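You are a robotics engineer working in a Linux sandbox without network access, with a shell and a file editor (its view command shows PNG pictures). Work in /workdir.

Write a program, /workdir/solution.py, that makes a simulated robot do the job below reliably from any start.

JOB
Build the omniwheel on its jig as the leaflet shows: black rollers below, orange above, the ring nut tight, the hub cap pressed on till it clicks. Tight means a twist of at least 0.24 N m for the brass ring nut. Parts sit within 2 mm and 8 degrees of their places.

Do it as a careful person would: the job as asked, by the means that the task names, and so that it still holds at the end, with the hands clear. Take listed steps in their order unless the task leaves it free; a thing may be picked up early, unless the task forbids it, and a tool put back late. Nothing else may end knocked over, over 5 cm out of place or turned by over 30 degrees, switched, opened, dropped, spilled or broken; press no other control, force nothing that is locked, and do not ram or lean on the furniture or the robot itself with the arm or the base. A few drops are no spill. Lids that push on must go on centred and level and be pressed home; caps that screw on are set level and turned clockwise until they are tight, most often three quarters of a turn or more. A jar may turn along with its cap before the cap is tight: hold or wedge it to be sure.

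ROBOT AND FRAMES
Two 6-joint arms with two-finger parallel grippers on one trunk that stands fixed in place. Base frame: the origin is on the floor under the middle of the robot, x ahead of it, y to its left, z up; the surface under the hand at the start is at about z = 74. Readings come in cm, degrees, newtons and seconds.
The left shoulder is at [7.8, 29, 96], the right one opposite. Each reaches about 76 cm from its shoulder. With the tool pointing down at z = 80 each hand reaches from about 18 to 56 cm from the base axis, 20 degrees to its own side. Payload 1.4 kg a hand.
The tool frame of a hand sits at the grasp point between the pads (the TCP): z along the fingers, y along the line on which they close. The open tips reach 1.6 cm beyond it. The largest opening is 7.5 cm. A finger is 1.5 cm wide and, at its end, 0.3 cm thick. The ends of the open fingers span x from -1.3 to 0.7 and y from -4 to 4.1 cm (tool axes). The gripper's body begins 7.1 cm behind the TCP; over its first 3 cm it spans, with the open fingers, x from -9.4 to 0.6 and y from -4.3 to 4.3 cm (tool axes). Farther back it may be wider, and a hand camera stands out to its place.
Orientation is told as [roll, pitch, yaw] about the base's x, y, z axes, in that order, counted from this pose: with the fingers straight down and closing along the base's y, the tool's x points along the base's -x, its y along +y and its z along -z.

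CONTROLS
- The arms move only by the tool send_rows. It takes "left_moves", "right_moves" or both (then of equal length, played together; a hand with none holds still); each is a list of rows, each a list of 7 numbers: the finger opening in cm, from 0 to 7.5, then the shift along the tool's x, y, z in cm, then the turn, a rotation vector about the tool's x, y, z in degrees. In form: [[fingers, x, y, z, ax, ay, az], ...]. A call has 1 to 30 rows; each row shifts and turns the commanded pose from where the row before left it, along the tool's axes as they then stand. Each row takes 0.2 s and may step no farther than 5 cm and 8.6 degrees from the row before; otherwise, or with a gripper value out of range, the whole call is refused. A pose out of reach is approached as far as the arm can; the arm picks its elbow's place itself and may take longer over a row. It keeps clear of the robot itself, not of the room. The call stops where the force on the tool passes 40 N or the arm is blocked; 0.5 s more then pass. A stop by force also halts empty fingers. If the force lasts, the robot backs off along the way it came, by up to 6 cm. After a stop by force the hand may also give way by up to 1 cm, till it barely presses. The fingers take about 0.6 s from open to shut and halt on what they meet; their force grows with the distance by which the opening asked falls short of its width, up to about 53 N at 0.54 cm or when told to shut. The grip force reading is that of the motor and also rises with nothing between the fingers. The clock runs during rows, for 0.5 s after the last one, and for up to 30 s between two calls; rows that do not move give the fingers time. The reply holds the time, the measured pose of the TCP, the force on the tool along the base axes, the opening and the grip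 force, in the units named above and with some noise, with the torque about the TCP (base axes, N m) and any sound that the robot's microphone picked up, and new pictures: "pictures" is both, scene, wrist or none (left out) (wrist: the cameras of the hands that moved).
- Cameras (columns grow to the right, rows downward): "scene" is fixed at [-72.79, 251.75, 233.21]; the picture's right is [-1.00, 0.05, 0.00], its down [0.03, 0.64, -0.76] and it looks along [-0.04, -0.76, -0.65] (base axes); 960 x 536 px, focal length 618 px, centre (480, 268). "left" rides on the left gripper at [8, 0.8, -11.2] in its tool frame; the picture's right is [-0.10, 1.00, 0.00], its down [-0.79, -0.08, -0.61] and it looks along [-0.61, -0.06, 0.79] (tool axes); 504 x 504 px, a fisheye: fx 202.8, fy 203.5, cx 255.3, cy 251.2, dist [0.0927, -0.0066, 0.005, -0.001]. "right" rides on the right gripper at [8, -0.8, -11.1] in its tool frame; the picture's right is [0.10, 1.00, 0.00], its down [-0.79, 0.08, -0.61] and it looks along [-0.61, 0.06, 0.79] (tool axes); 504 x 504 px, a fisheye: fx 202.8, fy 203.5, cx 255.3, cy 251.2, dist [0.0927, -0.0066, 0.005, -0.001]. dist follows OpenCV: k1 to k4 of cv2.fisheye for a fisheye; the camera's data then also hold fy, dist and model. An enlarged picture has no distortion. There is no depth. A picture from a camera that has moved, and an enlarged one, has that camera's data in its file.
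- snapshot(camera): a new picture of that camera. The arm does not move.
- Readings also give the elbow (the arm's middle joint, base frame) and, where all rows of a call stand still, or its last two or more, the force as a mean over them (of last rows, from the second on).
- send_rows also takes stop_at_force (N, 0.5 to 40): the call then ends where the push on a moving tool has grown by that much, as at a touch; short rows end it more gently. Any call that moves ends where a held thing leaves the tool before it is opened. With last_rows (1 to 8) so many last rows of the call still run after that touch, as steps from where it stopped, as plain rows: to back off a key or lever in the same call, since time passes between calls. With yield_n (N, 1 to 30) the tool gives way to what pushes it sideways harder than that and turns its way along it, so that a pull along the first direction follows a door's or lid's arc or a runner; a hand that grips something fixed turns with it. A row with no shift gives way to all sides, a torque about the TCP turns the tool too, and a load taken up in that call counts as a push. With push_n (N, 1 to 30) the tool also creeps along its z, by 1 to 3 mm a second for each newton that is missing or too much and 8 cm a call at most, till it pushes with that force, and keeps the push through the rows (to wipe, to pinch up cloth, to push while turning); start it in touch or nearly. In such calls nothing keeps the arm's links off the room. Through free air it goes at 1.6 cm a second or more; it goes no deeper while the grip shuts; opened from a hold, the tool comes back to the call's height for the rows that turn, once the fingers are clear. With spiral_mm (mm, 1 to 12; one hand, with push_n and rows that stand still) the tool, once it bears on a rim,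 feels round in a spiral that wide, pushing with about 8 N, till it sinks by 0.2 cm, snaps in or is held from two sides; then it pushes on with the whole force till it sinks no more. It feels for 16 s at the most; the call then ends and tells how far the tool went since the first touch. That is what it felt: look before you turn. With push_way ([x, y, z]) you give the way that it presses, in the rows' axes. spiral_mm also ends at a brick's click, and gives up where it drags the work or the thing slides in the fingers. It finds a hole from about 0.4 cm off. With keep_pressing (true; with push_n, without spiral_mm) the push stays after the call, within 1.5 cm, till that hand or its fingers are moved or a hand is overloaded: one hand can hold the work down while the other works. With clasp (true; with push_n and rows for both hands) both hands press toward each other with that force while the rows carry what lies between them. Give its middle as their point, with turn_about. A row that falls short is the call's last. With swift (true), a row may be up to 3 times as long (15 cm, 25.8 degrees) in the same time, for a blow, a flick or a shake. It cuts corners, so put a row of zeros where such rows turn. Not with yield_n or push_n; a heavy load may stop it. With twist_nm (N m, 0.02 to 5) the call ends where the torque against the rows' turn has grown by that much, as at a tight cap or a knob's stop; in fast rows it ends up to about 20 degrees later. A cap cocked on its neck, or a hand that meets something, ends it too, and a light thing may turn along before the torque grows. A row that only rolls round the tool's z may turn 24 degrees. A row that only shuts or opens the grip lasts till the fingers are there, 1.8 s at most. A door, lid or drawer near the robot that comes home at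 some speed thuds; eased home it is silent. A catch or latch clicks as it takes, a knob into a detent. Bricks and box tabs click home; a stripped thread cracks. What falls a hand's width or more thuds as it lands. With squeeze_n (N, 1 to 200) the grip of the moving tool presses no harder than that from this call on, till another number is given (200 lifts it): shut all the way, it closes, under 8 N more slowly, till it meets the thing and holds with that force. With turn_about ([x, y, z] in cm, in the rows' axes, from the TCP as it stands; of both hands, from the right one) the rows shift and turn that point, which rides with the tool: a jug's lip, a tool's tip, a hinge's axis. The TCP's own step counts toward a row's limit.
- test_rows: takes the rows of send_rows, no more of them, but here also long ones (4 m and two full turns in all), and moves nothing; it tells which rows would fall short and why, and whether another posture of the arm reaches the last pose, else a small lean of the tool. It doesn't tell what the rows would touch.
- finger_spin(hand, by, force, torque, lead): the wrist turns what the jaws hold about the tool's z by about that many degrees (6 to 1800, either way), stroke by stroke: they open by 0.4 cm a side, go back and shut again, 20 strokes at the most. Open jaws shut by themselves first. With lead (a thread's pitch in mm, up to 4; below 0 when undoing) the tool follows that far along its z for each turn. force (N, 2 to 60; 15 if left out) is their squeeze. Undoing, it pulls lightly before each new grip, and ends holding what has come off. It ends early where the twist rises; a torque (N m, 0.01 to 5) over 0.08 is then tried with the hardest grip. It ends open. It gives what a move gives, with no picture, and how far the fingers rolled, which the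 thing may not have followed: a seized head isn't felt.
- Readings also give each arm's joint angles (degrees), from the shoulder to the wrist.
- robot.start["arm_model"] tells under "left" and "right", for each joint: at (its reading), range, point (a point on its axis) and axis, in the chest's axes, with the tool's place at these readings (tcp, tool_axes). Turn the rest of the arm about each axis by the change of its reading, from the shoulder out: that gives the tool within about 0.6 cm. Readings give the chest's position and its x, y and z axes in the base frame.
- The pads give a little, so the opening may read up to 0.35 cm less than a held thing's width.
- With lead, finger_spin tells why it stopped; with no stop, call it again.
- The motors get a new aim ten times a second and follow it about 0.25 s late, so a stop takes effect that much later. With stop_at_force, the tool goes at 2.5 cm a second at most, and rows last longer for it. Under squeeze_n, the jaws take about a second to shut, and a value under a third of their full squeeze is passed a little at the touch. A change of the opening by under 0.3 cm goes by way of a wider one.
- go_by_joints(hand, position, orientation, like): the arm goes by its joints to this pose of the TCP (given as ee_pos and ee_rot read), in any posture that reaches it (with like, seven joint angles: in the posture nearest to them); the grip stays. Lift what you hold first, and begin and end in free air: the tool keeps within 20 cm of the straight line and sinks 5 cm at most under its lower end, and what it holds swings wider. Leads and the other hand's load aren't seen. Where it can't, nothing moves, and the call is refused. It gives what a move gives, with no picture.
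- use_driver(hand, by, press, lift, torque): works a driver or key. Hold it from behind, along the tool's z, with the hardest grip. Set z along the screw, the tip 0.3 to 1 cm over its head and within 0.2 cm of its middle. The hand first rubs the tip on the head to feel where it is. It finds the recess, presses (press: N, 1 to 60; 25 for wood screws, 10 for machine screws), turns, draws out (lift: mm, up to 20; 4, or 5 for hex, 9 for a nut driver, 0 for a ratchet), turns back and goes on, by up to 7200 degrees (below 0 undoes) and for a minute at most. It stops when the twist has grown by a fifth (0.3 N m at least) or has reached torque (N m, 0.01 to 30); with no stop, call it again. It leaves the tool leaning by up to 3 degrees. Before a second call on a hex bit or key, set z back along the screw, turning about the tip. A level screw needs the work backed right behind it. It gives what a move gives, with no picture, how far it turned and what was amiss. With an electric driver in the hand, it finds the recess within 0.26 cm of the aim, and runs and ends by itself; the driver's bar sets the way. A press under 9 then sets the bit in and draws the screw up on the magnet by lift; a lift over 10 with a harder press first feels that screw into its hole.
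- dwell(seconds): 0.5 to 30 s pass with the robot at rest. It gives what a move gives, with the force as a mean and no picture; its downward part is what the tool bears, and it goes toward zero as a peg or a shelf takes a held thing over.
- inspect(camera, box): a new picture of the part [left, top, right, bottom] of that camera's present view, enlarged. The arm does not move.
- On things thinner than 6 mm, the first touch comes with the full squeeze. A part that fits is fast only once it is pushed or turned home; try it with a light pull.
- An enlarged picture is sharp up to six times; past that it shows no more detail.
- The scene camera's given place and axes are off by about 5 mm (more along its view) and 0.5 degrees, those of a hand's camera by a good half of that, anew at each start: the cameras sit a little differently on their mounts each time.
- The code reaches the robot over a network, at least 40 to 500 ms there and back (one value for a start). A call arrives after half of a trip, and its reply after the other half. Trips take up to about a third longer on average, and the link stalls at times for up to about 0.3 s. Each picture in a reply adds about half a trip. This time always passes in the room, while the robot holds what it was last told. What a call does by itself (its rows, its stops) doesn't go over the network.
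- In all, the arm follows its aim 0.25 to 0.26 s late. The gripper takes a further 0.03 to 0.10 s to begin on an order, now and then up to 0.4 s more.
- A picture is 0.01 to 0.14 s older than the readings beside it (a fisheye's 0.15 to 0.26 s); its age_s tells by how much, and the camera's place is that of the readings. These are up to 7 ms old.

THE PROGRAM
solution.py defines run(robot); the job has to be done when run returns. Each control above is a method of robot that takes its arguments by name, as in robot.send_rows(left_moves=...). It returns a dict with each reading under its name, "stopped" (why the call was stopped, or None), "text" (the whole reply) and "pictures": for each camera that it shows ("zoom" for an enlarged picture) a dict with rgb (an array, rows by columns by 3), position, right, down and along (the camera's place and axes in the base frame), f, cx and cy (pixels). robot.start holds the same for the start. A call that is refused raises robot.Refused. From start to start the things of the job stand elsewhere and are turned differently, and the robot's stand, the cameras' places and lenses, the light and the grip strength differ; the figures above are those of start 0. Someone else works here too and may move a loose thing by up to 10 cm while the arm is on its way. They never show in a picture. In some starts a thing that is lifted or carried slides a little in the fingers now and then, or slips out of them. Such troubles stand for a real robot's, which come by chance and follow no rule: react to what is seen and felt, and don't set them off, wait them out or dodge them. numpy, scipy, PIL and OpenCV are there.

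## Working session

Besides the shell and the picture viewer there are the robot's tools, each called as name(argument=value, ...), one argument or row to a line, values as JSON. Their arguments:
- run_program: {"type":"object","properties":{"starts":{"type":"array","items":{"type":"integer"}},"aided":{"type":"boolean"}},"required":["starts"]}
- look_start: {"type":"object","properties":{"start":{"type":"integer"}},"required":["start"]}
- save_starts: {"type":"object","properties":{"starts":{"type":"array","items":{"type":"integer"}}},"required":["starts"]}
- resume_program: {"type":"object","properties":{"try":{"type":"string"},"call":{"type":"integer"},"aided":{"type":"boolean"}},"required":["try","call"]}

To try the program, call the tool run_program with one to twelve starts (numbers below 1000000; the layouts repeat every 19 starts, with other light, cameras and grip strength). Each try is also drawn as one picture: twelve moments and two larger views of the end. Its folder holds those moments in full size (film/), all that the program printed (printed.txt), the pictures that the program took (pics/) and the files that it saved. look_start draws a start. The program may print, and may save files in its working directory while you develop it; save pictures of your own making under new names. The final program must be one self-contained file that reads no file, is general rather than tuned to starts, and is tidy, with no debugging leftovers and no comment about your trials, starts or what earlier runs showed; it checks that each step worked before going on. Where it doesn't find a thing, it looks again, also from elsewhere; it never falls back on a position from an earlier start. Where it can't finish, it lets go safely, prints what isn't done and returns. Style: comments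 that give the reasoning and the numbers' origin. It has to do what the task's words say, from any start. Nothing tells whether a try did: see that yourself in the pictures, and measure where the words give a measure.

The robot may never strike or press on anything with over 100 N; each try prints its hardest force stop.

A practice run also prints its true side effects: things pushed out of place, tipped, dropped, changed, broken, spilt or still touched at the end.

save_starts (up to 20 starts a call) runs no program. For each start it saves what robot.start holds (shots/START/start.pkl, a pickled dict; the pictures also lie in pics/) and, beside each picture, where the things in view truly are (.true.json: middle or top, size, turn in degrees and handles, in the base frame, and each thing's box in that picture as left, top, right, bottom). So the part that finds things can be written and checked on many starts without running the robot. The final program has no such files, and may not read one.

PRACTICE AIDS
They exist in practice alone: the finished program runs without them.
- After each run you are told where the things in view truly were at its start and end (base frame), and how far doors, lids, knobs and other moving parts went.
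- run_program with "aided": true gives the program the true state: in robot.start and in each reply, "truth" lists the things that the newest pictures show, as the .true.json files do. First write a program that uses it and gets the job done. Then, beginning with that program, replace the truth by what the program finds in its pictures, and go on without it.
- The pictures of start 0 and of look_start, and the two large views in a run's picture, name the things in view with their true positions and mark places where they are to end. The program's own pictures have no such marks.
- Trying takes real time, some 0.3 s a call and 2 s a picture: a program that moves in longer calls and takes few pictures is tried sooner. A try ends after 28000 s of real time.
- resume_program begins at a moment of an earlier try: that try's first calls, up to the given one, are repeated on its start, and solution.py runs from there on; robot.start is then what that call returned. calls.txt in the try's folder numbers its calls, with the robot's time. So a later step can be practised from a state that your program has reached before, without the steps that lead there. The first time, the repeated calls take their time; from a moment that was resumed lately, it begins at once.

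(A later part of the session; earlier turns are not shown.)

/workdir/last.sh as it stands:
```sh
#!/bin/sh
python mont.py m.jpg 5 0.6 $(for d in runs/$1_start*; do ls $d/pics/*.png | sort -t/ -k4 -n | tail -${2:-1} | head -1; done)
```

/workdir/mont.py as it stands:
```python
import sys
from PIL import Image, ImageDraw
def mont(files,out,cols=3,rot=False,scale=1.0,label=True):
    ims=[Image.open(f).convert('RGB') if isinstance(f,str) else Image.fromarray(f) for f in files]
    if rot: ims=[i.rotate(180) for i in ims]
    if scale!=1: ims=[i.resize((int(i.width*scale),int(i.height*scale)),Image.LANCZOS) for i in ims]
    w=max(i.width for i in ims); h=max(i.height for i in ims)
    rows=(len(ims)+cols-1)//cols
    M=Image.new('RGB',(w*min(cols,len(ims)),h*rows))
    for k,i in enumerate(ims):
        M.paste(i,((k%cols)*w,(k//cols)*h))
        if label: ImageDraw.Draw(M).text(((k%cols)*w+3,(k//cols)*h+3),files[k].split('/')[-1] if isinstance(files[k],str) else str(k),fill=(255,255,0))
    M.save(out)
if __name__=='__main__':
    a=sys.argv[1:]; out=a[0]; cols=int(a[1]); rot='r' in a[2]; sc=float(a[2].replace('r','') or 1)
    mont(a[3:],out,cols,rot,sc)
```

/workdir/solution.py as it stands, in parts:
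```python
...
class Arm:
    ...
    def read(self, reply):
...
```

```bash
cd /workdir; cut -c1-170 runs/055_start247/notes.txt | grep -v "work True\|held True" | head -50
```

```text
[430 706]  refine orange roller left True sup 0.7 moved [-0.21 -0.16  0.04  0.23 -0.08  0.24] at [40.88  9.14 75.07]
[430 706] PLAN orange roller [40.88  9.14 75.07] left w 3.2 open 4.7 drop 0.73 p48/r0 p-0/r0 seat 2 [-4.   -0.17  6.32] 1.6s
[432 711]     glide [-0.25 -0.04 -0.34] err [ 0.03  0.15 -0.11] rot 0.25 F [-1.3 -0.1 -1.8] Tz 0.01
[433 713]     glide [-0.03 -0.15 -1.05] err [-0.14  0.2  -0.22] rot 0.41 F [ 0.4 -0.8 -1.1] Tz 0.01
[434 714]     glide [ 0.14 -0.2  -0.95] err [-0.15  0.14 -0.15] rot 0.4 F [ 3.6 -1.7 -2. ] Tz -0.06
[435 716]     glide [ 0.15 -0.14 -1.01] err [-0.25  0.18 -0.25] rot 0.69 F [ 0.3 -0.1 -0.5] Tz -0.02
[436 718]     glide [ 0.25 -0.18 -0.91] err [-0.09  0.06 -0.22] rot 0.39 F [-0.4 -0.6  0.1] Tz 0.0
[437 718]  refine orange roller left True sup 0.55 moved [-0.08  0.18  0.09 -0.05  0.02  0.09] at [40.8   9.32 75.16]
[438 720]     glide [ 0.02  0.11 -0.57] err [-0.12  0.09 -0.16] rot 0.41 F [ 0.1 -0.2 -2.1] Tz 0.05
[439 721]     glide [ 0.12 -0.09  0.16] err [0.08 0.02 0.04] rot 0.35 F [1.1 0.  0.7] Tz 0.01
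[440 723]     glide [-0.08 -0.02 -1.74] err [-0.08  0.01 -0.17] rot 0.28 F [ 0.3 -0.5 -1. ] Tz -0.02
[441 724]     glide [ 0.08 -0.01  0.17] err [-0.03 -0.08  0.07] rot 0.23 F [-1.3  1.5 -0.5] Tz -0.1
[442 727]    fingers 0 -> 3.04 15.3
[443 731]     glide [0.15 0.03 7.29] err [0.04 0.07 0.13] rot 0.28 F [-0.3 -0.5  0.7] Tz 0.07
[445 734]   LINE at [0.05 0.24 2.57] [ 0.38 -3.63  1.95] drop 0.92
[446 737]     glide [-0.23 -0.05 -1.03] err [ 0.08  0.19 -0.06] rot 0.23 F [-0.3 -0.5 -0.6] Tz 0.0
[447 739]     glide [-0.08 -0.19  0.06] err [-0.04  0.03  0.  ] rot 0.18 F [-6.4  2.9 -1. ] Tz 0.03
[448 739]   LINE at [ 0.16 -0.01  1.52] [ 0.39 -0.32 -0.16] drop 0.97
[449 743]     glide [0.01 0.16 0.03] err [-0.06  0.09  0.11] rot 0.48 F [-7.3  2.8 -0.4] Tz 0.07
[450 744]     glide [ 0.06 -0.09 -0.11] err [-0.04  0.11  0.06] rot 0.11 F [-7.6  3.5 -0.3] Tz 0.0
[451 745]     glide [ 0.04 -0.11 -0.06] err [ 0.01 -0.03  0.04] rot 0.09 F [ 5.8 -3.   0.4] Tz -0.04
[452 747]     glide [-0.01  0.03 -0.62] err [-0.03  0.01 -0.05] rot 0.18 F [-7.3  3.9 -0.7] Tz -0.07
[452 747]   lowered True 0.92 wiggles 0
[453 747]   LINE at [-0.05  0.02  0.97] [0.24 0.24 0.07] drop 0.95
[453 747]   HEIGHT 0.97
[454 750]    fingers 3.8 -> 3.79 0.0
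[455 752]     glide [ 0.01 -0.1   1.3 ] err [ 0.09 -0.05 -0.03] rot 0.21 F [ 3.6 -1.9  0.5] Tz -0.01
[459 757]   sits orange roller 2 0.6 0.6 [-0.05 -0.03  0.03 -0.02  2.    0.12]
[459 757] INSTALLED orange roller
[463 767]  refine orange roller right True sup 0.79 moved [ 0.04 -0.08  0.04 -0.08  0.08 -0.21] at [ 34.36 -15.27  75.06]
[463 767] PLAN orange roller [ 34.36 -15.27  75.06] right w 2.0 open 3.5 drop 0.34 p-0/r0 p-0/r30 seat 3 [-1.86 -3.54  6.32] 0.7s
[465 770]  refine orange roller right True sup 0.73 moved [-0.2  -0.06 -0.1  -0.19  0.21  0.01] at [ 34.16 -15.33  74.95]
[466 771]     glide [-0.31  0.06 -1.15] err [ 0.01 -0.16  0.05] rot 0.2 F [-0.8 -0.2  0.5] Tz -0.04
[467 773]     glide [-0.01  0.16 -0.05] err [-0.08 -0.02  0.06] rot 0.32 F [-1.2 -1.  -0.5] Tz -0.03
[468 775]     glide [ 0.08  0.02 -1.76] err [-0.14 -0.13 -0.06] rot 0.37 F [-1.  -0.2 -0.2] Tz 0.0
[469 776]     glide [0.14 0.13 0.06] err [0.13 0.02 0.  ] rot 0.14 F [0.9 1.  0.3] Tz 0.01
[470 778]     glide [-0.13 -0.02 -0.  ] err [ 0.06 -0.03 -0.05] rot 0.15 F [ 1.   1.3 -0.6] Tz -0.02
[471 780]    fingers 0 -> 1.86 15.9
[473 784]   LINE at [0.47 0.16 2.58] [ 0.39 -1.    0.4 ] drop 0.42
[474 787]     glide [-0.48  0.08 -1.02] err [ 0.05 -0.02 -0.1 ] rot 0.27 F [ 4.3  3.2 -0.6] Tz -0.04
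[475 787]   LINE at [-0.12  0.08  1.23] [-0.4  -0.92 -0.08] drop 0.32
Traceback (most recent call last):
  File "solution.py", line 2456, in run
    try: main(robot)
         ~~~~^^^^^^^
  File "solution.py", line 2463, in main
    do_job(c, robot)
    ~~~~~~^^^^^^^^^^
  File "solution.py", line 2449, in do_job
    try: stage()
```

```bash
cd /workdir && cp -r src old/src_056 && ./final.sh && wc solution.py && python3 -c "import ast,sys; ast.parse(open('solution.py').read()); print('ok')" && grep -n "open(\|pickle\|np.load\|np.save\|imwrite" solution.py; cat final.sh
```

```text
  2248  15059 118954 solution.py
  2248  15059 118954 solution.py
ok
#!/bin/sh
cd /workdir && cat src/[a-y]_*.py > solution.py && python -c "import solution" && wc solution.py
```

run_program(
  starts=[232,233,234,235,236,237,238,239,240,241,242,243],
  aided=false,
)

```text
start 232: the program ran to its end; ended at 1542 s after 803 calls; force stops 0; side effects: none; picture: runs/056_start232/film.png
truly, at the start (base frame, cm): wheel hub middle [63.7, -18.9, 78.2], turned -167.0 degrees; grey lower disc middle [69.9, 31.8, 74.6], turned -137.0 degrees; white middle disc middle [62.9, 14.6, 75.1], turned -83.0 degrees; blue top disc middle [64.3, -4.7, 75.3], turned -98.0 degrees; black barrel roller middle [37.0, 24.1, 75.0], turned 28.0 degrees; black barrel roller middle [56.1, 4.2, 75.0], turned -118.0 degrees; black barrel roller middle [36.8, 7.9, 75.0], turned -77.0 degrees; black barrel roller middle [45.1, 20.0, 75.4], turned -83.0 degrees; black barrel roller middle [39.1, 14.3, 75.0], turned -56.0 degrees; black barrel roller middle [39.3, -1.9, 75.0], turned 83.0 degrees; orange barrel roller middle [33.0, -4.4, 75.0], turned -1.0 degrees; orange barrel roller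 middle [57.6, -26.7, 75.0], turned 15.0 degrees; orange barrel roller middle [32.0, -22.8, 75.0], turned 126.0 degrees; orange barrel roller middle [44.7, -3.3, 75.8], turned 61.0 degrees; orange barrel roller middle [53.2, -32.0, 75.0], turned -17.0 degrees; orange barrel roller middle [39.9, -8.8, 75.0], turned -31.0 degrees
truly, at the end (base frame, cm): wheel hub middle [48.0, 0.0, 80.6], turned -92.0 degrees; grey lower disc middle [48.0, 0.0, 77.7], turned 149.0 degrees; white middle disc middle [48.0, 0.0, 79.5], turned -91.0 degrees; blue top disc middle [48.0, 0.0, 81.8], turned -91.0 degrees; black barrel roller middle [44.6, 2.1, 78.2], turned -121.0 degrees; black barrel roller middle [51.5, 2.0, 78.2], turned -61.0 degrees; black barrel roller middle [44.5, -1.9, 78.2], turned -61.0 degrees; black barrel roller middle [48.0, -4.0, 78.2], turned 179.0 degrees; black barrel roller middle [51.4, -2.1, 78.2], turned 59.0 degrees; orange barrel roller middle [45.9, -3.4, 80.4], turned -31.0 degrees; orange barrel roller middle [52.0, -0.1, 80.4], turned 89.0 degrees; orange barrel roller middle [50.0, -3.5, 80.4], turned -151.0 degrees; orange barrel roller middle [44.0, 0.1, 80.4], turned -91.0 degrees; orange barrel roller middle [50.0, 3.5, 80.4], turned -31.0 degrees; orange barrel roller middle [46.0, 3.5, 80.4], turned 29.0 degrees; brass ring nut middle [48.0, 0.0, 83.5], turned 158.0 degrees
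The omniwheel is built: all parts sit, the ring nut is tight and the hub cap is on.

start 233: the program ran to its end; ended at 1691 s after 794 calls; force stops 0; side effects: none; picture: runs/056_start233/film.png
truly, at the start (base frame, cm): wheel hub middle [60.3, -17.8, 78.2], turned -55.0 degrees; grey lower disc middle [60.6, 43.5, 74.6], turned -123.0 degrees; white middle disc middle [60.1, 23.9, 75.1], turned -88.0 degrees; blue top disc middle [62.1, -2.2, 75.3], turned -91.0 degrees; black barrel roller middle [39.9, 6.6, 75.0], turned 76.0 degrees; black barrel roller middle [38.5, 17.4, 75.0], turned -94.0 degrees; black barrel roller middle [57.6, 12.0, 75.0], turned -99.0 degrees; black barrel roller middle [73.6, 32.4, 75.0], turned -16.0 degrees; black barrel roller middle [48.8, 14.5, 75.8], turned -45.0 degrees; black barrel roller middle [49.0, -0.6, 75.1], turned 76.0 degrees; orange barrel roller middle [51.8, 7.5, 75.8], turned 129.0 degrees; orange barrel roller middle [67.4, -21.6, 75.0], turned -117.0 degrees; orange barrel roller middle [37.5, 1.2, 75.0], turned -85.0 degrees; orange barrel roller middle [44.1, -25.5, 75.0], turned -70.0 degrees; orange barrel roller middle [38.0, -7.4, 75.0], turned -107.0 degrees; orange barrel roller middle [63.8, 5.8, 75.0], turned -8.0 degrees
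truly, at the end (base frame, cm): wheel hub middle [48.0, 10.0, 80.6], turned -32.0 degrees; grey lower disc middle [48.0, 10.0, 77.7], turned -151.0 degrees; white middle disc middle [48.0, 10.0, 79.5], turned -91.0 degrees; blue top disc middle [48.0, 10.0, 81.8], turned -91.0 degrees; black barrel roller middle [44.6, 12.0, 78.2], turned -122.0 degrees; black barrel roller middle [44.5, 8.1, 78.2], turned -61.0 degrees; black barrel roller middle [47.9, 6.0, 78.2], turned 179.0 degrees; black barrel roller middle [48.1, 13.9, 78.2], turned 179.0 degrees; orange barrel roller middle [44.0, 10.1, 80.4], turned 89.0 degrees; orange barrel roller middle [50.0, 13.4, 80.4], turned 149.0 degrees; orange barrel roller middle [46.0, 13.4, 80.4], turned 29.0 degrees; orange barrel roller middle [49.9, 6.5, 80.4], turned 29.0 degrees; orange barrel roller middle [45.9, 6.6, 80.4], turned 150.0 degrees; orange barrel roller middle [52.0, 9.9, 80.4], turned 89.0 degrees; brass ring nut middle [48.0, 10.0, 83.5], turned 115.0 degrees; red hub cap middle [48.0, 10.0, 84.9], turned -154.0 degrees
The omniwheel is built: all parts sit, the ring nut is tight and the hub cap is on.

start 234: the program ran to its end; ended at 1302 s after 734 calls; force stops 0; side effects: none; picture: runs/056_start234/film.png
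truly, at the start (base frame, cm): wheel hub middle [54.6, -33.9, 78.2], turned 177.0 degrees; grey lower disc middle [67.7, 21.4, 74.6], turned 89.0 degrees; white middle disc middle [64.0, 6.1, 75.1], turned -83.0 degrees; blue top disc middle [59.3, -14.4, 75.3], turned -59.0 degrees; black barrel roller middle [39.6, -9.8, 75.0], turned -122.0 degrees; black barrel roller middle [52.4, -3.5, 75.8], turned 151.0 degrees; black barrel roller middle [69.5, -6.3, 75.0], turned 71.0 degrees; black barrel roller middle [36.4, -0.9, 75.0], turned 144.0 degrees; black barrel roller middle [48.6, -9.8, 75.8], turned -50.0 degrees; black barrel roller middle [27.4, 13.0, 75.0], turned -152.0 degrees; orange barrel roller middle [42.8, 4.9, 75.0], turned -74.0 degrees; orange barrel roller middle [40.1, -15.0, 75.0], turned -17.0 degrees; orange barrel roller middle [61.6, -29.3, 75.0], turned -168.0 degrees; orange barrel roller middle [27.5, 0.4, 75.0], turned 90.0 degrees; orange barrel roller middle [34.7, -23.8, 75.0], turned -149.0 degrees; orange barrel roller middle [58.5, -24.8, 75.0], turned -15.0 degrees
truly, at the end (base frame, cm): wheel hub middle [48.0, -5.0, 80.6], turned -92.0 degrees; grey lower disc middle [48.0, -5.0, 77.7], turned 27.0 degrees; white middle disc middle [48.0, -5.0, 79.5], turned -93.0 degrees; blue top disc middle [48.0, -5.0, 81.8], turned -33.0 degrees; black barrel roller middle [44.6, -2.9, 78.2], turned -123.0 degrees; black barrel roller middle [48.2, -1.1, 78.2], turned 177.0 degrees; black barrel roller middle [51.6, -3.3, 78.2], turned -63.0 degrees; black barrel roller middle [44.4, -6.8, 78.2], turned 117.0 degrees; black barrel roller middle [47.7, -9.0, 78.2], turned -3.0 degrees; black barrel roller middle [51.3, -7.3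, 78.2], turned -123.0 degrees; orange barrel roller middle [44.0, -4.8, 80.4], turned -93.0 degrees; orange barrel roller middle [45.7, -8.4, 80.4], turned -33.0 degrees; orange barrel roller middle [51.9, -5.3, 80.4], turned -93.0 degrees; orange barrel roller middle [46.1, -1.5, 80.4], turned -154.0 degrees; orange barrel roller middle [49.7, -8.6, 80.4], turned -154.0 degrees; orange barrel roller middle [50.2, -1.7, 80.4], turned -33.0 degrees
The omniwheel is built: all parts sit, the ring nut is tight and the hub cap is on.

start 235: the program ran to its end; ended at 1472 s after 796 calls; force stops 0; side effects: none; picture: runs/056_start235/film.png
truly, at the start (base frame, cm): wheel hub middle [38.5, 22.1, 78.2], turned 79.0 degrees; grey lower disc middle [74.8, 28.8, 74.6], turned 168.0 degrees; white middle disc middle [61.5, 16.5, 75.1], turned -90.0 degrees; blue top disc middle [65.9, -9.1, 75.3], turned 103.0 degrees; black barrel roller middle [55.9, 25.8, 75.0], turned 136.0 degrees; black barrel roller middle [63.0, 1.3, 75.0], turned -29.0 degrees; black barrel roller middle [36.7, 29.5, 75.0], turned 41.0 degrees; black barrel roller middle [61.5, 27.3, 75.0], turned 161.0 degrees; black barrel roller middle [63.8, 5.9, 75.0], turned 16.0 degrees; black barrel roller middle [41.1, -4.4, 75.0], turned 1.0 degrees; orange barrel roller middle [51.4, -34.7, 75.0], turned 163.0 degrees; orange barrel roller middle [33.7, -8.2, 75.0], turned 161.0 degrees; orange barrel roller middle [53.1, 12.0, 75.0], turned -26.0 degrees; orange barrel roller middle [43.7, 13.0, 75.0], turned -174.0 degrees; orange barrel roller middle [36.8, 9.8, 75.0], turned 136.0 degrees; orange barrel roller middle [56.9, -20.7, 75.0], turned 44.0 degrees
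truly, at the end (base frame, cm): grey lower disc middle [48.0, 5.0, 77.7], turned 86.0 degrees; white middle disc middle [48.0, 5.0, 79.5], turned -94.0 degrees; blue top disc middle [48.0, 5.0, 81.8], turned 146.0 degrees; black barrel roller middle [44.5, 3.2, 78.2], turned 116.0 degrees; black barrel roller middle [51.6, 6.8, 78.2], turned -64.0 degrees; black barrel roller middle [51.3, 2.8, 78.2], turned -124.0 degrees; black barrel roller middle [48.2, 9.0, 78.2], turned -4.0 degrees; black barrel roller middle [47.8, 1.0, 78.2], turned -3.0 degrees; orange barrel roller middle [49.7, 1.4, 80.4], turned -154.0 degrees; orange barrel roller middle [45.7, 1.7, 80.4], turned 146.0 degrees; orange barrel roller middle [52.0, 4.7, 80.4], turned -94.0 degrees; orange barrel roller middle [46.2, 8.6, 80.4], turned -154.0 degrees; orange barrel roller middle [44.0, 5.4, 80.3], turned 86.0 degrees; orange barrel roller middle [50.3, 8.3, 80.4], turned 146.0 degrees; brass ring nut middle [48.0, 5.0, 83.5], turned -171.0 degrees; red hub cap middle [48.0, 5.0, 84.9], turned 116.0 degrees
The omniwheel is built: all parts sit, the ring nut is tight and the hub cap is on.

start 236: the program ran to its end; ended at 1548 s after 781 calls; force stops 0; side effects: none; picture: runs/056_start236/film.png
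truly, at the start (base frame, cm): wheel hub middle [57.1, 8.7, 78.2], turned -46.0 degrees; grey lower disc middle [67.4, 36.3, 74.6], turned 2.0 degrees; white middle disc middle [67.5, 13.3, 75.1], turned -102.0 degrees; blue top disc middle [64.2, -2.4, 75.3], turned 145.0 degrees; black barrel roller middle [38.2, 17.9, 75.0], turned -59.0 degrees; black barrel roller middle [41.7, 37.7, 75.0], turned -11.0 degrees; black barrel roller middle [53.8, -4.6, 75.0], turned -29.0 degrees; black barrel roller middle [47.2, 9.6, 75.8], turned 82.0 degrees; black barrel roller middle [31.5, 28.8, 75.0], turned 53.0 degrees; black barrel roller middle [37.8, 3.6, 75.0], turned 95.0 degrees; orange barrel roller middle [43.5, -3.3, 75.0], turned -131.0 degrees; orange barrel roller middle [57.7, -36.9, 75.0], turned -95.0 degrees; orange barrel roller middle [35.3, -5.9, 75.0], turned 18.0 degrees; orange barrel roller middle [33.6, -18.3, 75.0], turned 158.0 degrees; orange barrel roller middle [30.3, 7.5, 75.0], turned 39.0 degrees; orange barrel roller middle [34.8, -24.1, 75.0], turned -83.0 degrees
truly, at the end (base frame, cm): wheel hub middle [48.0, 5.0, 80.6], turned -92.0 degrees; grey lower disc middle [48.0, 5.0, 77.7], turned -94.0 degrees; white middle disc middle [48.0, 5.0, 79.5], turned -94.0 degrees; blue top disc middle [48.0, 5.0, 81.8], turned 146.0 degrees; black barrel roller middle [51.3, 2.8, 78.2], turned 56.0 degrees; black barrel roller middle [44.5, 3.2, 78.2], turned 116.0 degrees; black barrel roller middle [44.7, 7.2, 78.2], turned -124.0 degrees; black barrel roller middle [47.7, 1.0, 78.2], turned -4.0 degrees; orange barrel roller middle [49.7, 1.3, 80.4], turned -155.0 degrees; orange barrel roller middle [52.0, 4.6, 80.3], turned -95.0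 degrees; orange barrel roller middle [45.7, 1.7, 80.4], turned -35.0 degrees; orange barrel roller middle [50.3, 8.3, 80.4], turned -35.0 degrees; orange barrel roller middle [44.0, 5.4, 80.4], turned -95.0 degrees; orange barrel roller middle [46.3, 8.6, 80.4], turned 25.0 degrees; brass ring nut middle [48.0, 5.0, 83.5], turned -166.0 degrees; red hub cap middle [48.0, 5.0, 84.9], turned -97.0 degrees
The omniwheel is built: all parts sit, the ring nut is tight and the hub cap is on.

start 237: the program ran to its end; ended at 1441 s after 683 calls; force stops 0; side effects: none; picture: runs/056_start237/film.png
truly, at the start (base frame, cm): wheel hub middle [37.7, 11.8, 78.2], turned -112.0 degrees; grey lower disc middle [66.5, 34.3, 74.6], turned 90.0 degrees; white middle disc middle [58.7, 22.6, 75.1], turned 3.0 degrees; blue top disc middle [59.5, 2.8, 75.3], turned -113.0 degrees; black barrel roller middle [68.4, 26.2, 75.0], turned 49.0 degrees; black barrel roller middle [61.8, 13.3, 75.0], turned -73.0 degrees; black barrel roller middle [57.5, 38.0, 75.0], turned -137.0 degrees; black barrel roller middle [69.5, 5.9, 75.0], turned 142.0 degrees; black barrel roller middle [35.2, 3.5, 75.0], turned -157.0 degrees; black barrel roller middle [28.7, 24.5, 75.0], turned 104.0 degrees; orange barrel roller middle [31.9, 13.2, 75.0], turned 81.0 degrees; orange barrel roller middle [51.5, -22.7, 75.0], turned -145.0 degrees; orange barrel roller middle [70.6, 17.5, 75.0], turned 79.0 degrees; orange barrel roller middle [62.1, -9.0, 75.0], turned 120.0 degrees; orange barrel roller middle [37.9, -2.7, 75.0], turned -154.0 degrees; brass ring nut middle [42.0, 2.7, 74.4], turned -91.0 degrees
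truly, at the end (base frame, cm): grey lower disc middle [48.0, 10.0, 77.7], turned 89.0 degrees; white middle disc middle [48.0, 10.0, 79.5], turned -32.0 degrees; blue top disc middle [48.0, 10.0, 81.8], turned -92.0 degrees; black barrel roller middle [51.4, 7.9, 78.2], turned 59.0 degrees; black barrel roller middle [47.9, 6.0, 78.2], turned -1.0 degrees; black barrel roller middle [44.5, 8.1, 78.2], turned 119.0 degrees; black barrel roller middle [51.5, 11.9, 78.2], turned 119.0 degrees; black barrel roller middle [48.1, 14.0, 78.2], turned 179.0 degrees; black barrel roller middle [44.6, 12.1, 78.2], turned -121.0 degrees; orange barrel roller middle [46.1, 13.5, 80.4], turned -152.0 degrees; orange barrel roller middle [50.2, 13.4, 80.4], turned -32.0 degrees; orange barrel roller middle [52.0, 9.8, 80.4], turned -92.0 degrees; orange barrel roller middle [49.8, 6.5, 80.4], turned 28.0 degrees; orange barrel roller middle [45.9, 6.6, 80.4], turned 148.0 degrees; orange barrel roller middle [44.0, 10.1, 80.4], turned 88.0 degrees; brass ring nut middle [48.0, 10.0, 83.5], turned -55.0 degrees
The omniwheel is built: all parts sit, the ring nut is tight and the hub cap is on.

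start 238: the program ran to its end; ended at 1375 s after 776 calls; force stops 0; side effects: none; picture: runs/056_start238/film.png
truly, at the start (base frame, cm): wheel hub middle [55.7, -22.5, 78.2], turned 12.0 degrees; grey lower disc middle [60.3, 22.2, 74.6], turned -75.0 degrees; white middle disc middle [28.6, 3.2, 75.1], turned 77.0 degrees; blue top disc middle [66.8, -0.4, 75.3], turned -118.0 degrees; black barrel roller middle [37.1, 19.4, 75.0], turned 61.0 degrees; black barrel roller middle [71.2, 21.6, 75.0], turned -32.0 degrees; black barrel roller middle [36.5, 24.7, 75.0], turned 99.0 degrees; black barrel roller middle [41.1, 31.2, 75.0], turned 32.0 degrees; black barrel roller middle [59.6, 5.6, 75.0], turned 106.0 degrees; black barrel roller middle [71.5, 33.9, 75.0], turned 158.0 degrees; orange barrel roller middle [38.2, 6.8, 75.0], turned -65.0 degrees; orange barrel roller middle [31.1, -11.2, 75.0], turned -62.0 degrees; orange barrel roller middle [59.8, -16.9, 75.0], turned 70.0 degrees; orange barrel roller middle [60.0, 10.0, 75.0], turned -85.0 degrees; orange barrel roller middle [36.2, 12.7, 75.0], turned 91.0 degrees; orange barrel roller middle [58.7, -11.9, 75.0], turned -26.0 degrees
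truly, at the end (base frame, cm): wheel hub middle [48.0, 10.0, 80.6], turned 88.0 degrees; grey lower disc middle [48.0, 10.0, 77.7], turned -93.0 degrees; white middle disc middle [48.0, 10.0, 79.5], turned 86.0 degrees; blue top disc middle [48.0, 10.0, 81.8], turned -94.0 degrees; black barrel roller middle [47.7, 6.0, 78.2], turned -3.0 degrees; black barrel roller middle [51.5, 11.8, 78.2], turned -63.0 degrees; black barrel roller middle [44.7, 12.2, 78.2], turned -123.0 degrees; black barrel roller middle [48.2, 13.9, 78.2], turned -3.0 degrees; black barrel roller middle [44.4, 8.1, 78.2], turned 117.0 degrees; black barrel roller middle [51.3, 7.7, 78.2], turned -123.0 degrees; orange barrel roller middle [44.0, 10.3, 80.4], turned -94.0 degrees; orange barrel roller middle [45.7, 6.7, 80.4], turned 146.0 degrees; orange barrel roller middle [49.7, 6.4, 80.4], turned 26.0 degrees; orange barrel roller middle [52.0, 9.7, 80.4], turned -93.0 degrees; orange barrel roller middle [46.2, 13.5, 80.4], turned -154.0 degrees; orange barrel roller middle [50.1, 13.3, 80.4], turned -34.0 degrees
The omniwheel is built: all parts sit, the ring nut is tight and the hub cap is on.

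start 239: the program ran to its end; ended at 1354 s after 744 calls; force stops 0; side effects: none; picture: runs/056_start239/film.png
truly, at the start (base frame, cm): wheel hub middle [39.2, 18.3, 78.2], turned 170.0 degrees; grey lower disc middle [64.6, 34.4, 74.6], turned -86.0 degrees; white middle disc middle [60.3, 19.3, 75.1], turned -86.0 degrees; blue top disc middle [58.7, -3.7, 75.3], turned -179.0 degrees; black barrel roller middle [55.7, 37.8, 75.0], turned -110.0 degrees; black barrel roller middle [70.1, 11.4, 75.0], turned -47.0 degrees; black barrel roller middle [47.0, 14.0, 75.8], turned 28.0 degrees; black barrel roller middle [39.0, 41.5, 75.0], turned 88.0 degrees; black barrel roller middle [56.0, 31.2, 75.0], turned -139.0 degrees; black barrel roller middle [64.5, 9.0, 75.0], turned -100.0 degrees; orange barrel roller middle [37.7, -10.6, 75.0], turned 159.0 degrees; orange barrel roller middle [62.0, -27.8, 75.0], turned 173.0 degrees; orange barrel roller middle [55.4, -21.9, 75.0], turned 102.0 degrees; orange barrel roller middle [58.3, 8.9, 75.0], turned -133.0 degrees; orange barrel roller middle [60.1, -12.9, 75.0], turned -90.0 degrees; brass ring nut middle [49.9, -25.1, 74.4], turned 95.0 degrees
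truly, at the end (base frame, cm): grey lower disc middle [48.0, 10.0, 77.7], turned -92.0 degrees; white middle disc middle [48.0, 10.0, 79.5], turned -92.0 degrees; blue top disc middle [48.0, 10.0, 81.8], turned -152.0 degrees; black barrel roller middle [51.5, 11.9, 78.2], turned -62.0 degrees; black barrel roller middle [47.9, 6.0, 78.2], turned -2.0 degrees; black barrel roller middle [44.6, 12.1, 78.2], turned 58.0 degrees; black barrel roller middle [48.1, 14.0, 78.2], turned 178.0 degrees; black barrel roller middle [44.5, 8.1, 78.2], turned -62.0 degrees; orange barrel roller middle [52.0, 9.8, 80.4], turned 88.0 degrees; orange barrel roller middle [44.0, 10.1, 80.4], turned -92.0 degrees; orange barrel roller middle [49.8, 6.5, 80.4], turned -152.0 degrees; orange barrel roller middle [45.8, 6.7, 80.4], turned -32.0 degrees; orange barrel roller middle [46.1, 13.5, 80.4], turned -152.0 degrees; orange barrel roller middle [50.1, 13.4, 80.4], turned -32.0 degrees; brass ring nut middle [48.0, 10.0, 83.5], turned 112.0 degrees; red hub cap middle [48.0, 10.0, 84.9], turned 101.0 degrees
The omniwheel is built: all parts sit, the ring nut is tight and the hub cap is on.

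start 240: the program ran to its end; ended at 1418 s after 815 calls; force stops 0; side effects: none; picture: runs/056_start240/film.png
truly, at the start (base frame, cm): wheel hub middle [37.5, 15.1, 78.2], turned -14.0 degrees; grey lower disc middle [71.2, 33.6, 74.6], turned 165.0 degrees; white middle disc middle [67.4, 16.8, 75.1], turned -87.0 degrees; blue top disc middle [71.3, -4.0, 75.3], turned 151.0 degrees; black barrel roller middle [45.9, 7.8, 75.0], turned 157.0 degrees; black barrel roller middle [51.7, -4.5, 75.0], turned 39.0 degrees; black barrel roller middle [69.1, 7.4, 75.0], turned -35.0 degrees; black barrel roller middle [43.4, 14.8, 75.0], turned -89.0 degrees; black barrel roller middle [59.5, -3.1, 75.0], turned -162.0 degrees; black barrel roller middle [40.5, 23.1, 75.0], turned 40.0 degrees; orange barrel roller middle [45.5, -0.7, 75.0], turned -54.0 degrees; orange barrel roller middle [65.6, -20.6, 75.0], turned -80.0 degrees; orange barrel roller middle [44.1, -15.3, 75.0], turned -68.0 degrees; orange barrel roller middle [47.9, -32.0, 75.0], turned 12.0 degrees; orange barrel roller middle [56.7, -30.6, 75.0], turned 54.0 degrees; orange barrel roller middle [38.5, -18.8, 75.0], turned -99.0 degrees
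truly, at the end (base frame, cm): grey lower disc middle [53.0, 5.0, 77.7], turned 147.0 degrees; white middle disc middle [53.0, 5.0, 79.5], turned -93.0 degrees; blue top disc middle [53.0, 5.0, 81.8], turned -153.0 degrees; black barrel roller middle [49.4, 3.3, 78.2], turned 117.0 degrees; black barrel roller middle [49.7, 7.2, 78.2], turned 57.0 degrees; black barrel roller middle [56.3, 2.8, 78.2], turned 56.0 degrees; black barrel roller middle [56.6, 6.8, 78.2], turned 117.0 degrees; black barrel roller middle [52.7, 1.0, 78.2], turned -3.0 degrees; orange barrel roller middle [49.0, 5.3, 80.4], turned -93.0 degrees; orange barrel roller middle [55.3, 8.3, 80.4], turned -34.0 degrees; orange barrel roller middle [51.3, 8.6, 80.3], turned 27.0 degrees; orange barrel roller middle [54.9, 1.5, 80.4], turned 27.0 degrees; orange barrel roller middle [57.0, 4.7, 80.4], turned 87.0 degrees; orange barrel roller middle [50.8, 1.6, 80.4], turned -33.0 degrees; brass ring nut middle [53.0, 5.0, 83.5], turned -131.0 degrees; red hub cap middle [53.0, 5.0, 84.9], turned 121.0 degrees
The omniwheel is built: all parts sit, the ring nut is tight and the hub cap is on.

start 241: the program ran to its end; ended at 1137 s after 583 calls; force stops 0; side effects: none; picture: runs/056_start241/film.png
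truly, at the start (base frame, cm): wheel hub middle [36.8, 13.4, 78.2], turned -46.0 degrees; grey lower disc middle [61.7, 38.0, 74.6], turned -160.0 degrees; white middle disc middle [59.5, 16.0, 75.1], turned 5.0 degrees; blue top disc middle [60.4, -3.3, 75.3], turned -81.0 degrees; black barrel roller middle [30.1, 15.2, 75.0], turned 131.0 degrees; black barrel roller middle [40.0, 22.3, 75.0], turned 101.0 degrees; black barrel roller middle [44.4, 19.6, 75.0], turned -86.0 degrees; black barrel roller middle [38.6, 27.7, 75.0], turned 27.0 degrees; black barrel roller middle [39.1, -2.0, 75.0], turned 83.0 degrees; black barrel roller middle [80.6, 30.2, 75.0], turned 126.0 degrees; orange barrel roller middle [69.3, 7.4, 75.0], turned -131.0 degrees; orange barrel roller middle [41.4, 5.9, 75.0], turned -80.0 degrees; orange barrel roller middle [47.9, -14.1, 76.0], turned -44.0 degrees; orange barrel roller middle [39.3, -19.8, 75.0], turned -78.0 degrees; orange barrel roller middle [38.2, -7.6, 75.0], turned -67.0 degrees; brass ring nut middle [38.6, 6.7, 74.4], turned -22.0 degrees
truly, at the end (base frame, cm): grey lower disc middle [48.0, 10.0, 77.7], turned -152.0 degrees; white middle disc middle [48.0, 10.0, 79.5], turned -32.0 degrees; blue top disc middle [60.4, -3.3, 75.3], turned -81.0 degrees; black barrel roller middle [47.8, 6.0, 78.2], turned -2.0 degrees; black barrel roller middle [51.5, 11.8, 78.2], turned 118.0 degrees; orange barrel roller middle [73.0, 11.6, 75.0], turned 164.0 degrees; orange barrel roller middle [49.8, 6.4, 80.4], turned 28.0 degrees; red hub cap middle [58.7, -18.5, 74.6], turned -124.0 degrees; orange ball middle [49.0, 44.0, 76.5], turned -90.0 degrees; tape measure middle [57.0, -40.0, 77.3], turned -60.0 degrees
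Stopped: neither hand can get at the orange roller
Not fitted: orange roller, blue disc, ring nut, hub cap

start 242: the program ran to its end; ended at 1275 s after 740 calls; force stops 0; side effects: none; picture: runs/056_start242/film.png
truly, at the start (base frame, cm): wheel hub middle [62.7, -23.7, 78.2], turned -18.0 degrees; grey lower disc middle [65.0, 39.6, 74.6], turned 107.0 degrees; white middle disc middle [65.3, 14.1, 75.1], turned -76.0 degrees; blue top disc middle [63.1, -1.8, 75.3], turned -28.0 degrees; black barrel roller middle [47.6, 39.7, 75.0], turned -43.0 degrees; black barrel roller middle [45.1, 31.9, 75.4], turned -73.0 degrees; black barrel roller middle [39.0, 10.8, 75.0], turned 172.0 degrees; black barrel roller middle [55.2, 18.9, 75.0], turned -138.0 degrees; black barrel roller middle [39.3, 19.8, 75.0], turned -55.0 degrees; black barrel roller middle [33.2, 18.0, 75.0], turned -140.0 degrees; orange barrel roller middle [53.2, 2.6, 75.0], turned -14.0 degrees; orange barrel roller middle [34.1, -18.6, 75.0], turned 49.0 degrees; orange barrel roller middle [57.3, -12.1, 75.0], turned -85.0 degrees; orange barrel roller middle [32.9, 11.2, 75.0], turned -115.0 degrees; orange barrel roller middle [33.2, -10.5, 75.0], turned -17.0 degrees; orange barrel roller middle [53.0, -22.4, 75.0], turned 160.0 degrees
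truly, at the end (base frame, cm): grey lower disc middle [48.0, 10.0, 77.7], turned 88.0 degrees; white middle disc middle [48.0, 10.0, 79.5], turned -92.0 degrees; blue top disc middle [48.0, 10.0, 81.8], turned -32.0 degrees; black barrel roller middle [47.9, 6.0, 78.2], turned 178.0 degrees; black barrel roller middle [51.5, 11.9, 78.2], turned -62.0 degrees; black barrel roller middle [48.2, 14.0, 78.2], turned 178.0 degrees; black barrel roller middle [51.4, 7.9, 78.2], turned -123.0 degrees; black barrel roller middle [44.5, 8.1, 78.2], turned -62.0 degrees; black barrel roller middle [44.7, 12.1, 78.2], turned -122.0 degrees; orange barrel roller middle [51.9, 9.9, 80.4], turned -92.0 degrees; orange barrel roller middle [49.8, 6.5, 80.4], turned 28.0 degrees; orange barrel roller middle [50.1, 13.4, 80.4], turned -32.0 degrees; orange barrel roller middle [44.0, 10.2, 80.4], turned -92.0 degrees; orange barrel roller middle [45.9, 6.6, 80.4], turned -32.0 degrees; orange barrel roller middle [46.0, 13.5, 80.4], turned -152.0 degrees; brass ring nut middle [48.0, 10.0, 83.5], turned -92.0 degrees
The omniwheel is built: all parts sit, the ring nut is tight and the hub cap is on.

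start 243: the program ran to its end; ended at 1331 s after 755 calls; force stops 0; side effects: none; picture: runs/056_start243/film.png
truly, at the start (base frame, cm): wheel hub middle [33.6, 23.0, 78.2], turned -96.0 degrees; grey lower disc middle [65.9, 34.4, 74.6], turned 71.0 degrees; white middle disc middle [65.9, 18.9, 75.1], turned -161.0 degrees; blue top disc middle [59.4, -12.5, 75.3], turned 47.0 degrees; black barrel roller middle [30.0, 29.1, 75.0], turned 142.0 degrees; black barrel roller middle [54.9, 12.8, 75.0], turned -31.0 degrees; black barrel roller middle [38.8, 32.2, 75.0], turned 99.0 degrees; black barrel roller middle [36.5, 3.8, 75.0], turned -17.0 degrees; black barrel roller middle [31.4, 4.2, 75.0], turned 10.0 degrees; orange barrel roller middle [52.2, -32.6, 75.0], turned 103.0 degrees; orange barrel roller middle [59.7, -23.9, 75.0], turned 115.0 degrees; orange barrel roller middle [57.2, 7.3, 75.0], turned 121.0 degrees; orange barrel roller middle [54.1, -23.0, 75.0], turned 20.0 degrees; orange barrel roller middle [26.7, -3.4, 75.9], turned -91.0 degrees; orange barrel roller middle [38.7, 9.4, 75.0], turned 66.0 degrees; brass ring nut middle [26.5, -2.1, 74.4], turned 178.0 degrees
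truly, at the end (base frame, cm): grey lower disc middle [48.0, 5.0, 77.7], turned 27.0 degrees; white middle disc middle [48.0, 5.0, 79.5], turned 147.0 degrees; blue top disc middle [48.0, 5.0, 81.8], turned 87.0 degrees; black barrel roller middle [44.6, 7.2, 78.2], turned 57.0 degrees; black barrel roller middle [51.5, 6.8, 78.2], turned -62.0 degrees; black barrel roller middle [51.3, 2.9, 78.2], turned -123.0 degrees; black barrel roller middle [44.4, 3.2, 78.2], turned 117.0 degrees; black barrel roller middle [47.8, 1.0, 78.2], turned -2.0 degrees; black barrel roller middle [48.1, 9.0, 78.2], turned -3.0 degrees; orange barrel roller middle [49.8, 1.5, 80.4], turned -153.0 degrees; orange barrel roller middle [52.0, 4.8, 80.4], turned 88.0 degrees; orange barrel roller middle [45.9, 1.6, 80.4], turned 147.0 degrees; orange barrel roller middle [50.2, 8.4, 80.4], turned 147.0 degrees; orange barrel roller middle [46.1, 8.5, 80.4], turned 27.0 degrees; orange barrel roller middle [44.0, 5.3, 80.4], turned 87.0 degrees; brass ring nut middle [48.0, 5.0, 83.5], turned -146.0 degrees
The omniwheel is built: all parts sit, the ring nut is tight and the hub cap is on.
```

```bash
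cd /workdir && ./last.sh 056; cat runs/056_start241/printed.txt; tail -60 runs/056_start241/calls.txt | cut -c1-220
```

```text
Stopped: neither hand can get at the orange roller
Not fitted: orange roller, blue disc, ring nut, hub cap
524 1021.3 s send_rows
525 1021.6 s inspect
526 1024.7 s send_rows
527 1025.0 s inspect
528 1027.1 s send_rows
529 1029.9 s send_rows
530 1031.4 s send_rows
531 1034.0 s send_rows
532 1038.5 s send_rows
533 1038.8 s inspect
534 1041.3 s send_rows
535 1042.8 s send_rows
536 1044.3 s send_rows
537 1044.6 s inspect
538 1047.2 s send_rows
539 1048.7 s send_rows
540 1050.1 s send_rows
541 1051.6 s send_rows
542 1053.0 s send_rows
543 1054.5 s send_rows
544 1057.0 s send_rows
545 1057.3 s inspect
546 1059.9 s send_rows
547 1061.7 s send_rows
548 1063.7 s send_rows
549 1064.0 s inspect
550 1066.3 s send_rows
551 1066.6 s inspect
552 1072.3 s send_rows
553 1072.6 s inspect
554 1074.8 s send_rows
555 1076.5 s send_rows
556 1078.1 s send_rows
557 1080.2 s send_rows
558 1082.2 s send_rows
559 1082.6 s inspect
560 1085.3 s send_rows
561 1086.8 s send_rows
562 1088.2 s send_rows
563 1091.1 s send_rows
564 1092.8 s send_rows
565 1096.7 s send_rows
566 1098.9 s send_rows
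567 1100.8 s send_rows
568 1101.2 s inspect
569 1104.0 s send_rows
570 1104.3 s snapshot
571 1106.6 s send_rows
572 1107.0 s snapshot
573 1108.9 s send_rows
574 1109.2 s inspect
575 1111.8 s send_rows
576 1112.1 s inspect
577 1116.5 s send_rows
578 1116.9 s inspect
579 1122.1 s send_rows
580 1122.4 s inspect
581 1128.1 s send_rows
582 1128.4 s inspect
583 1137.1 s send_rows
```

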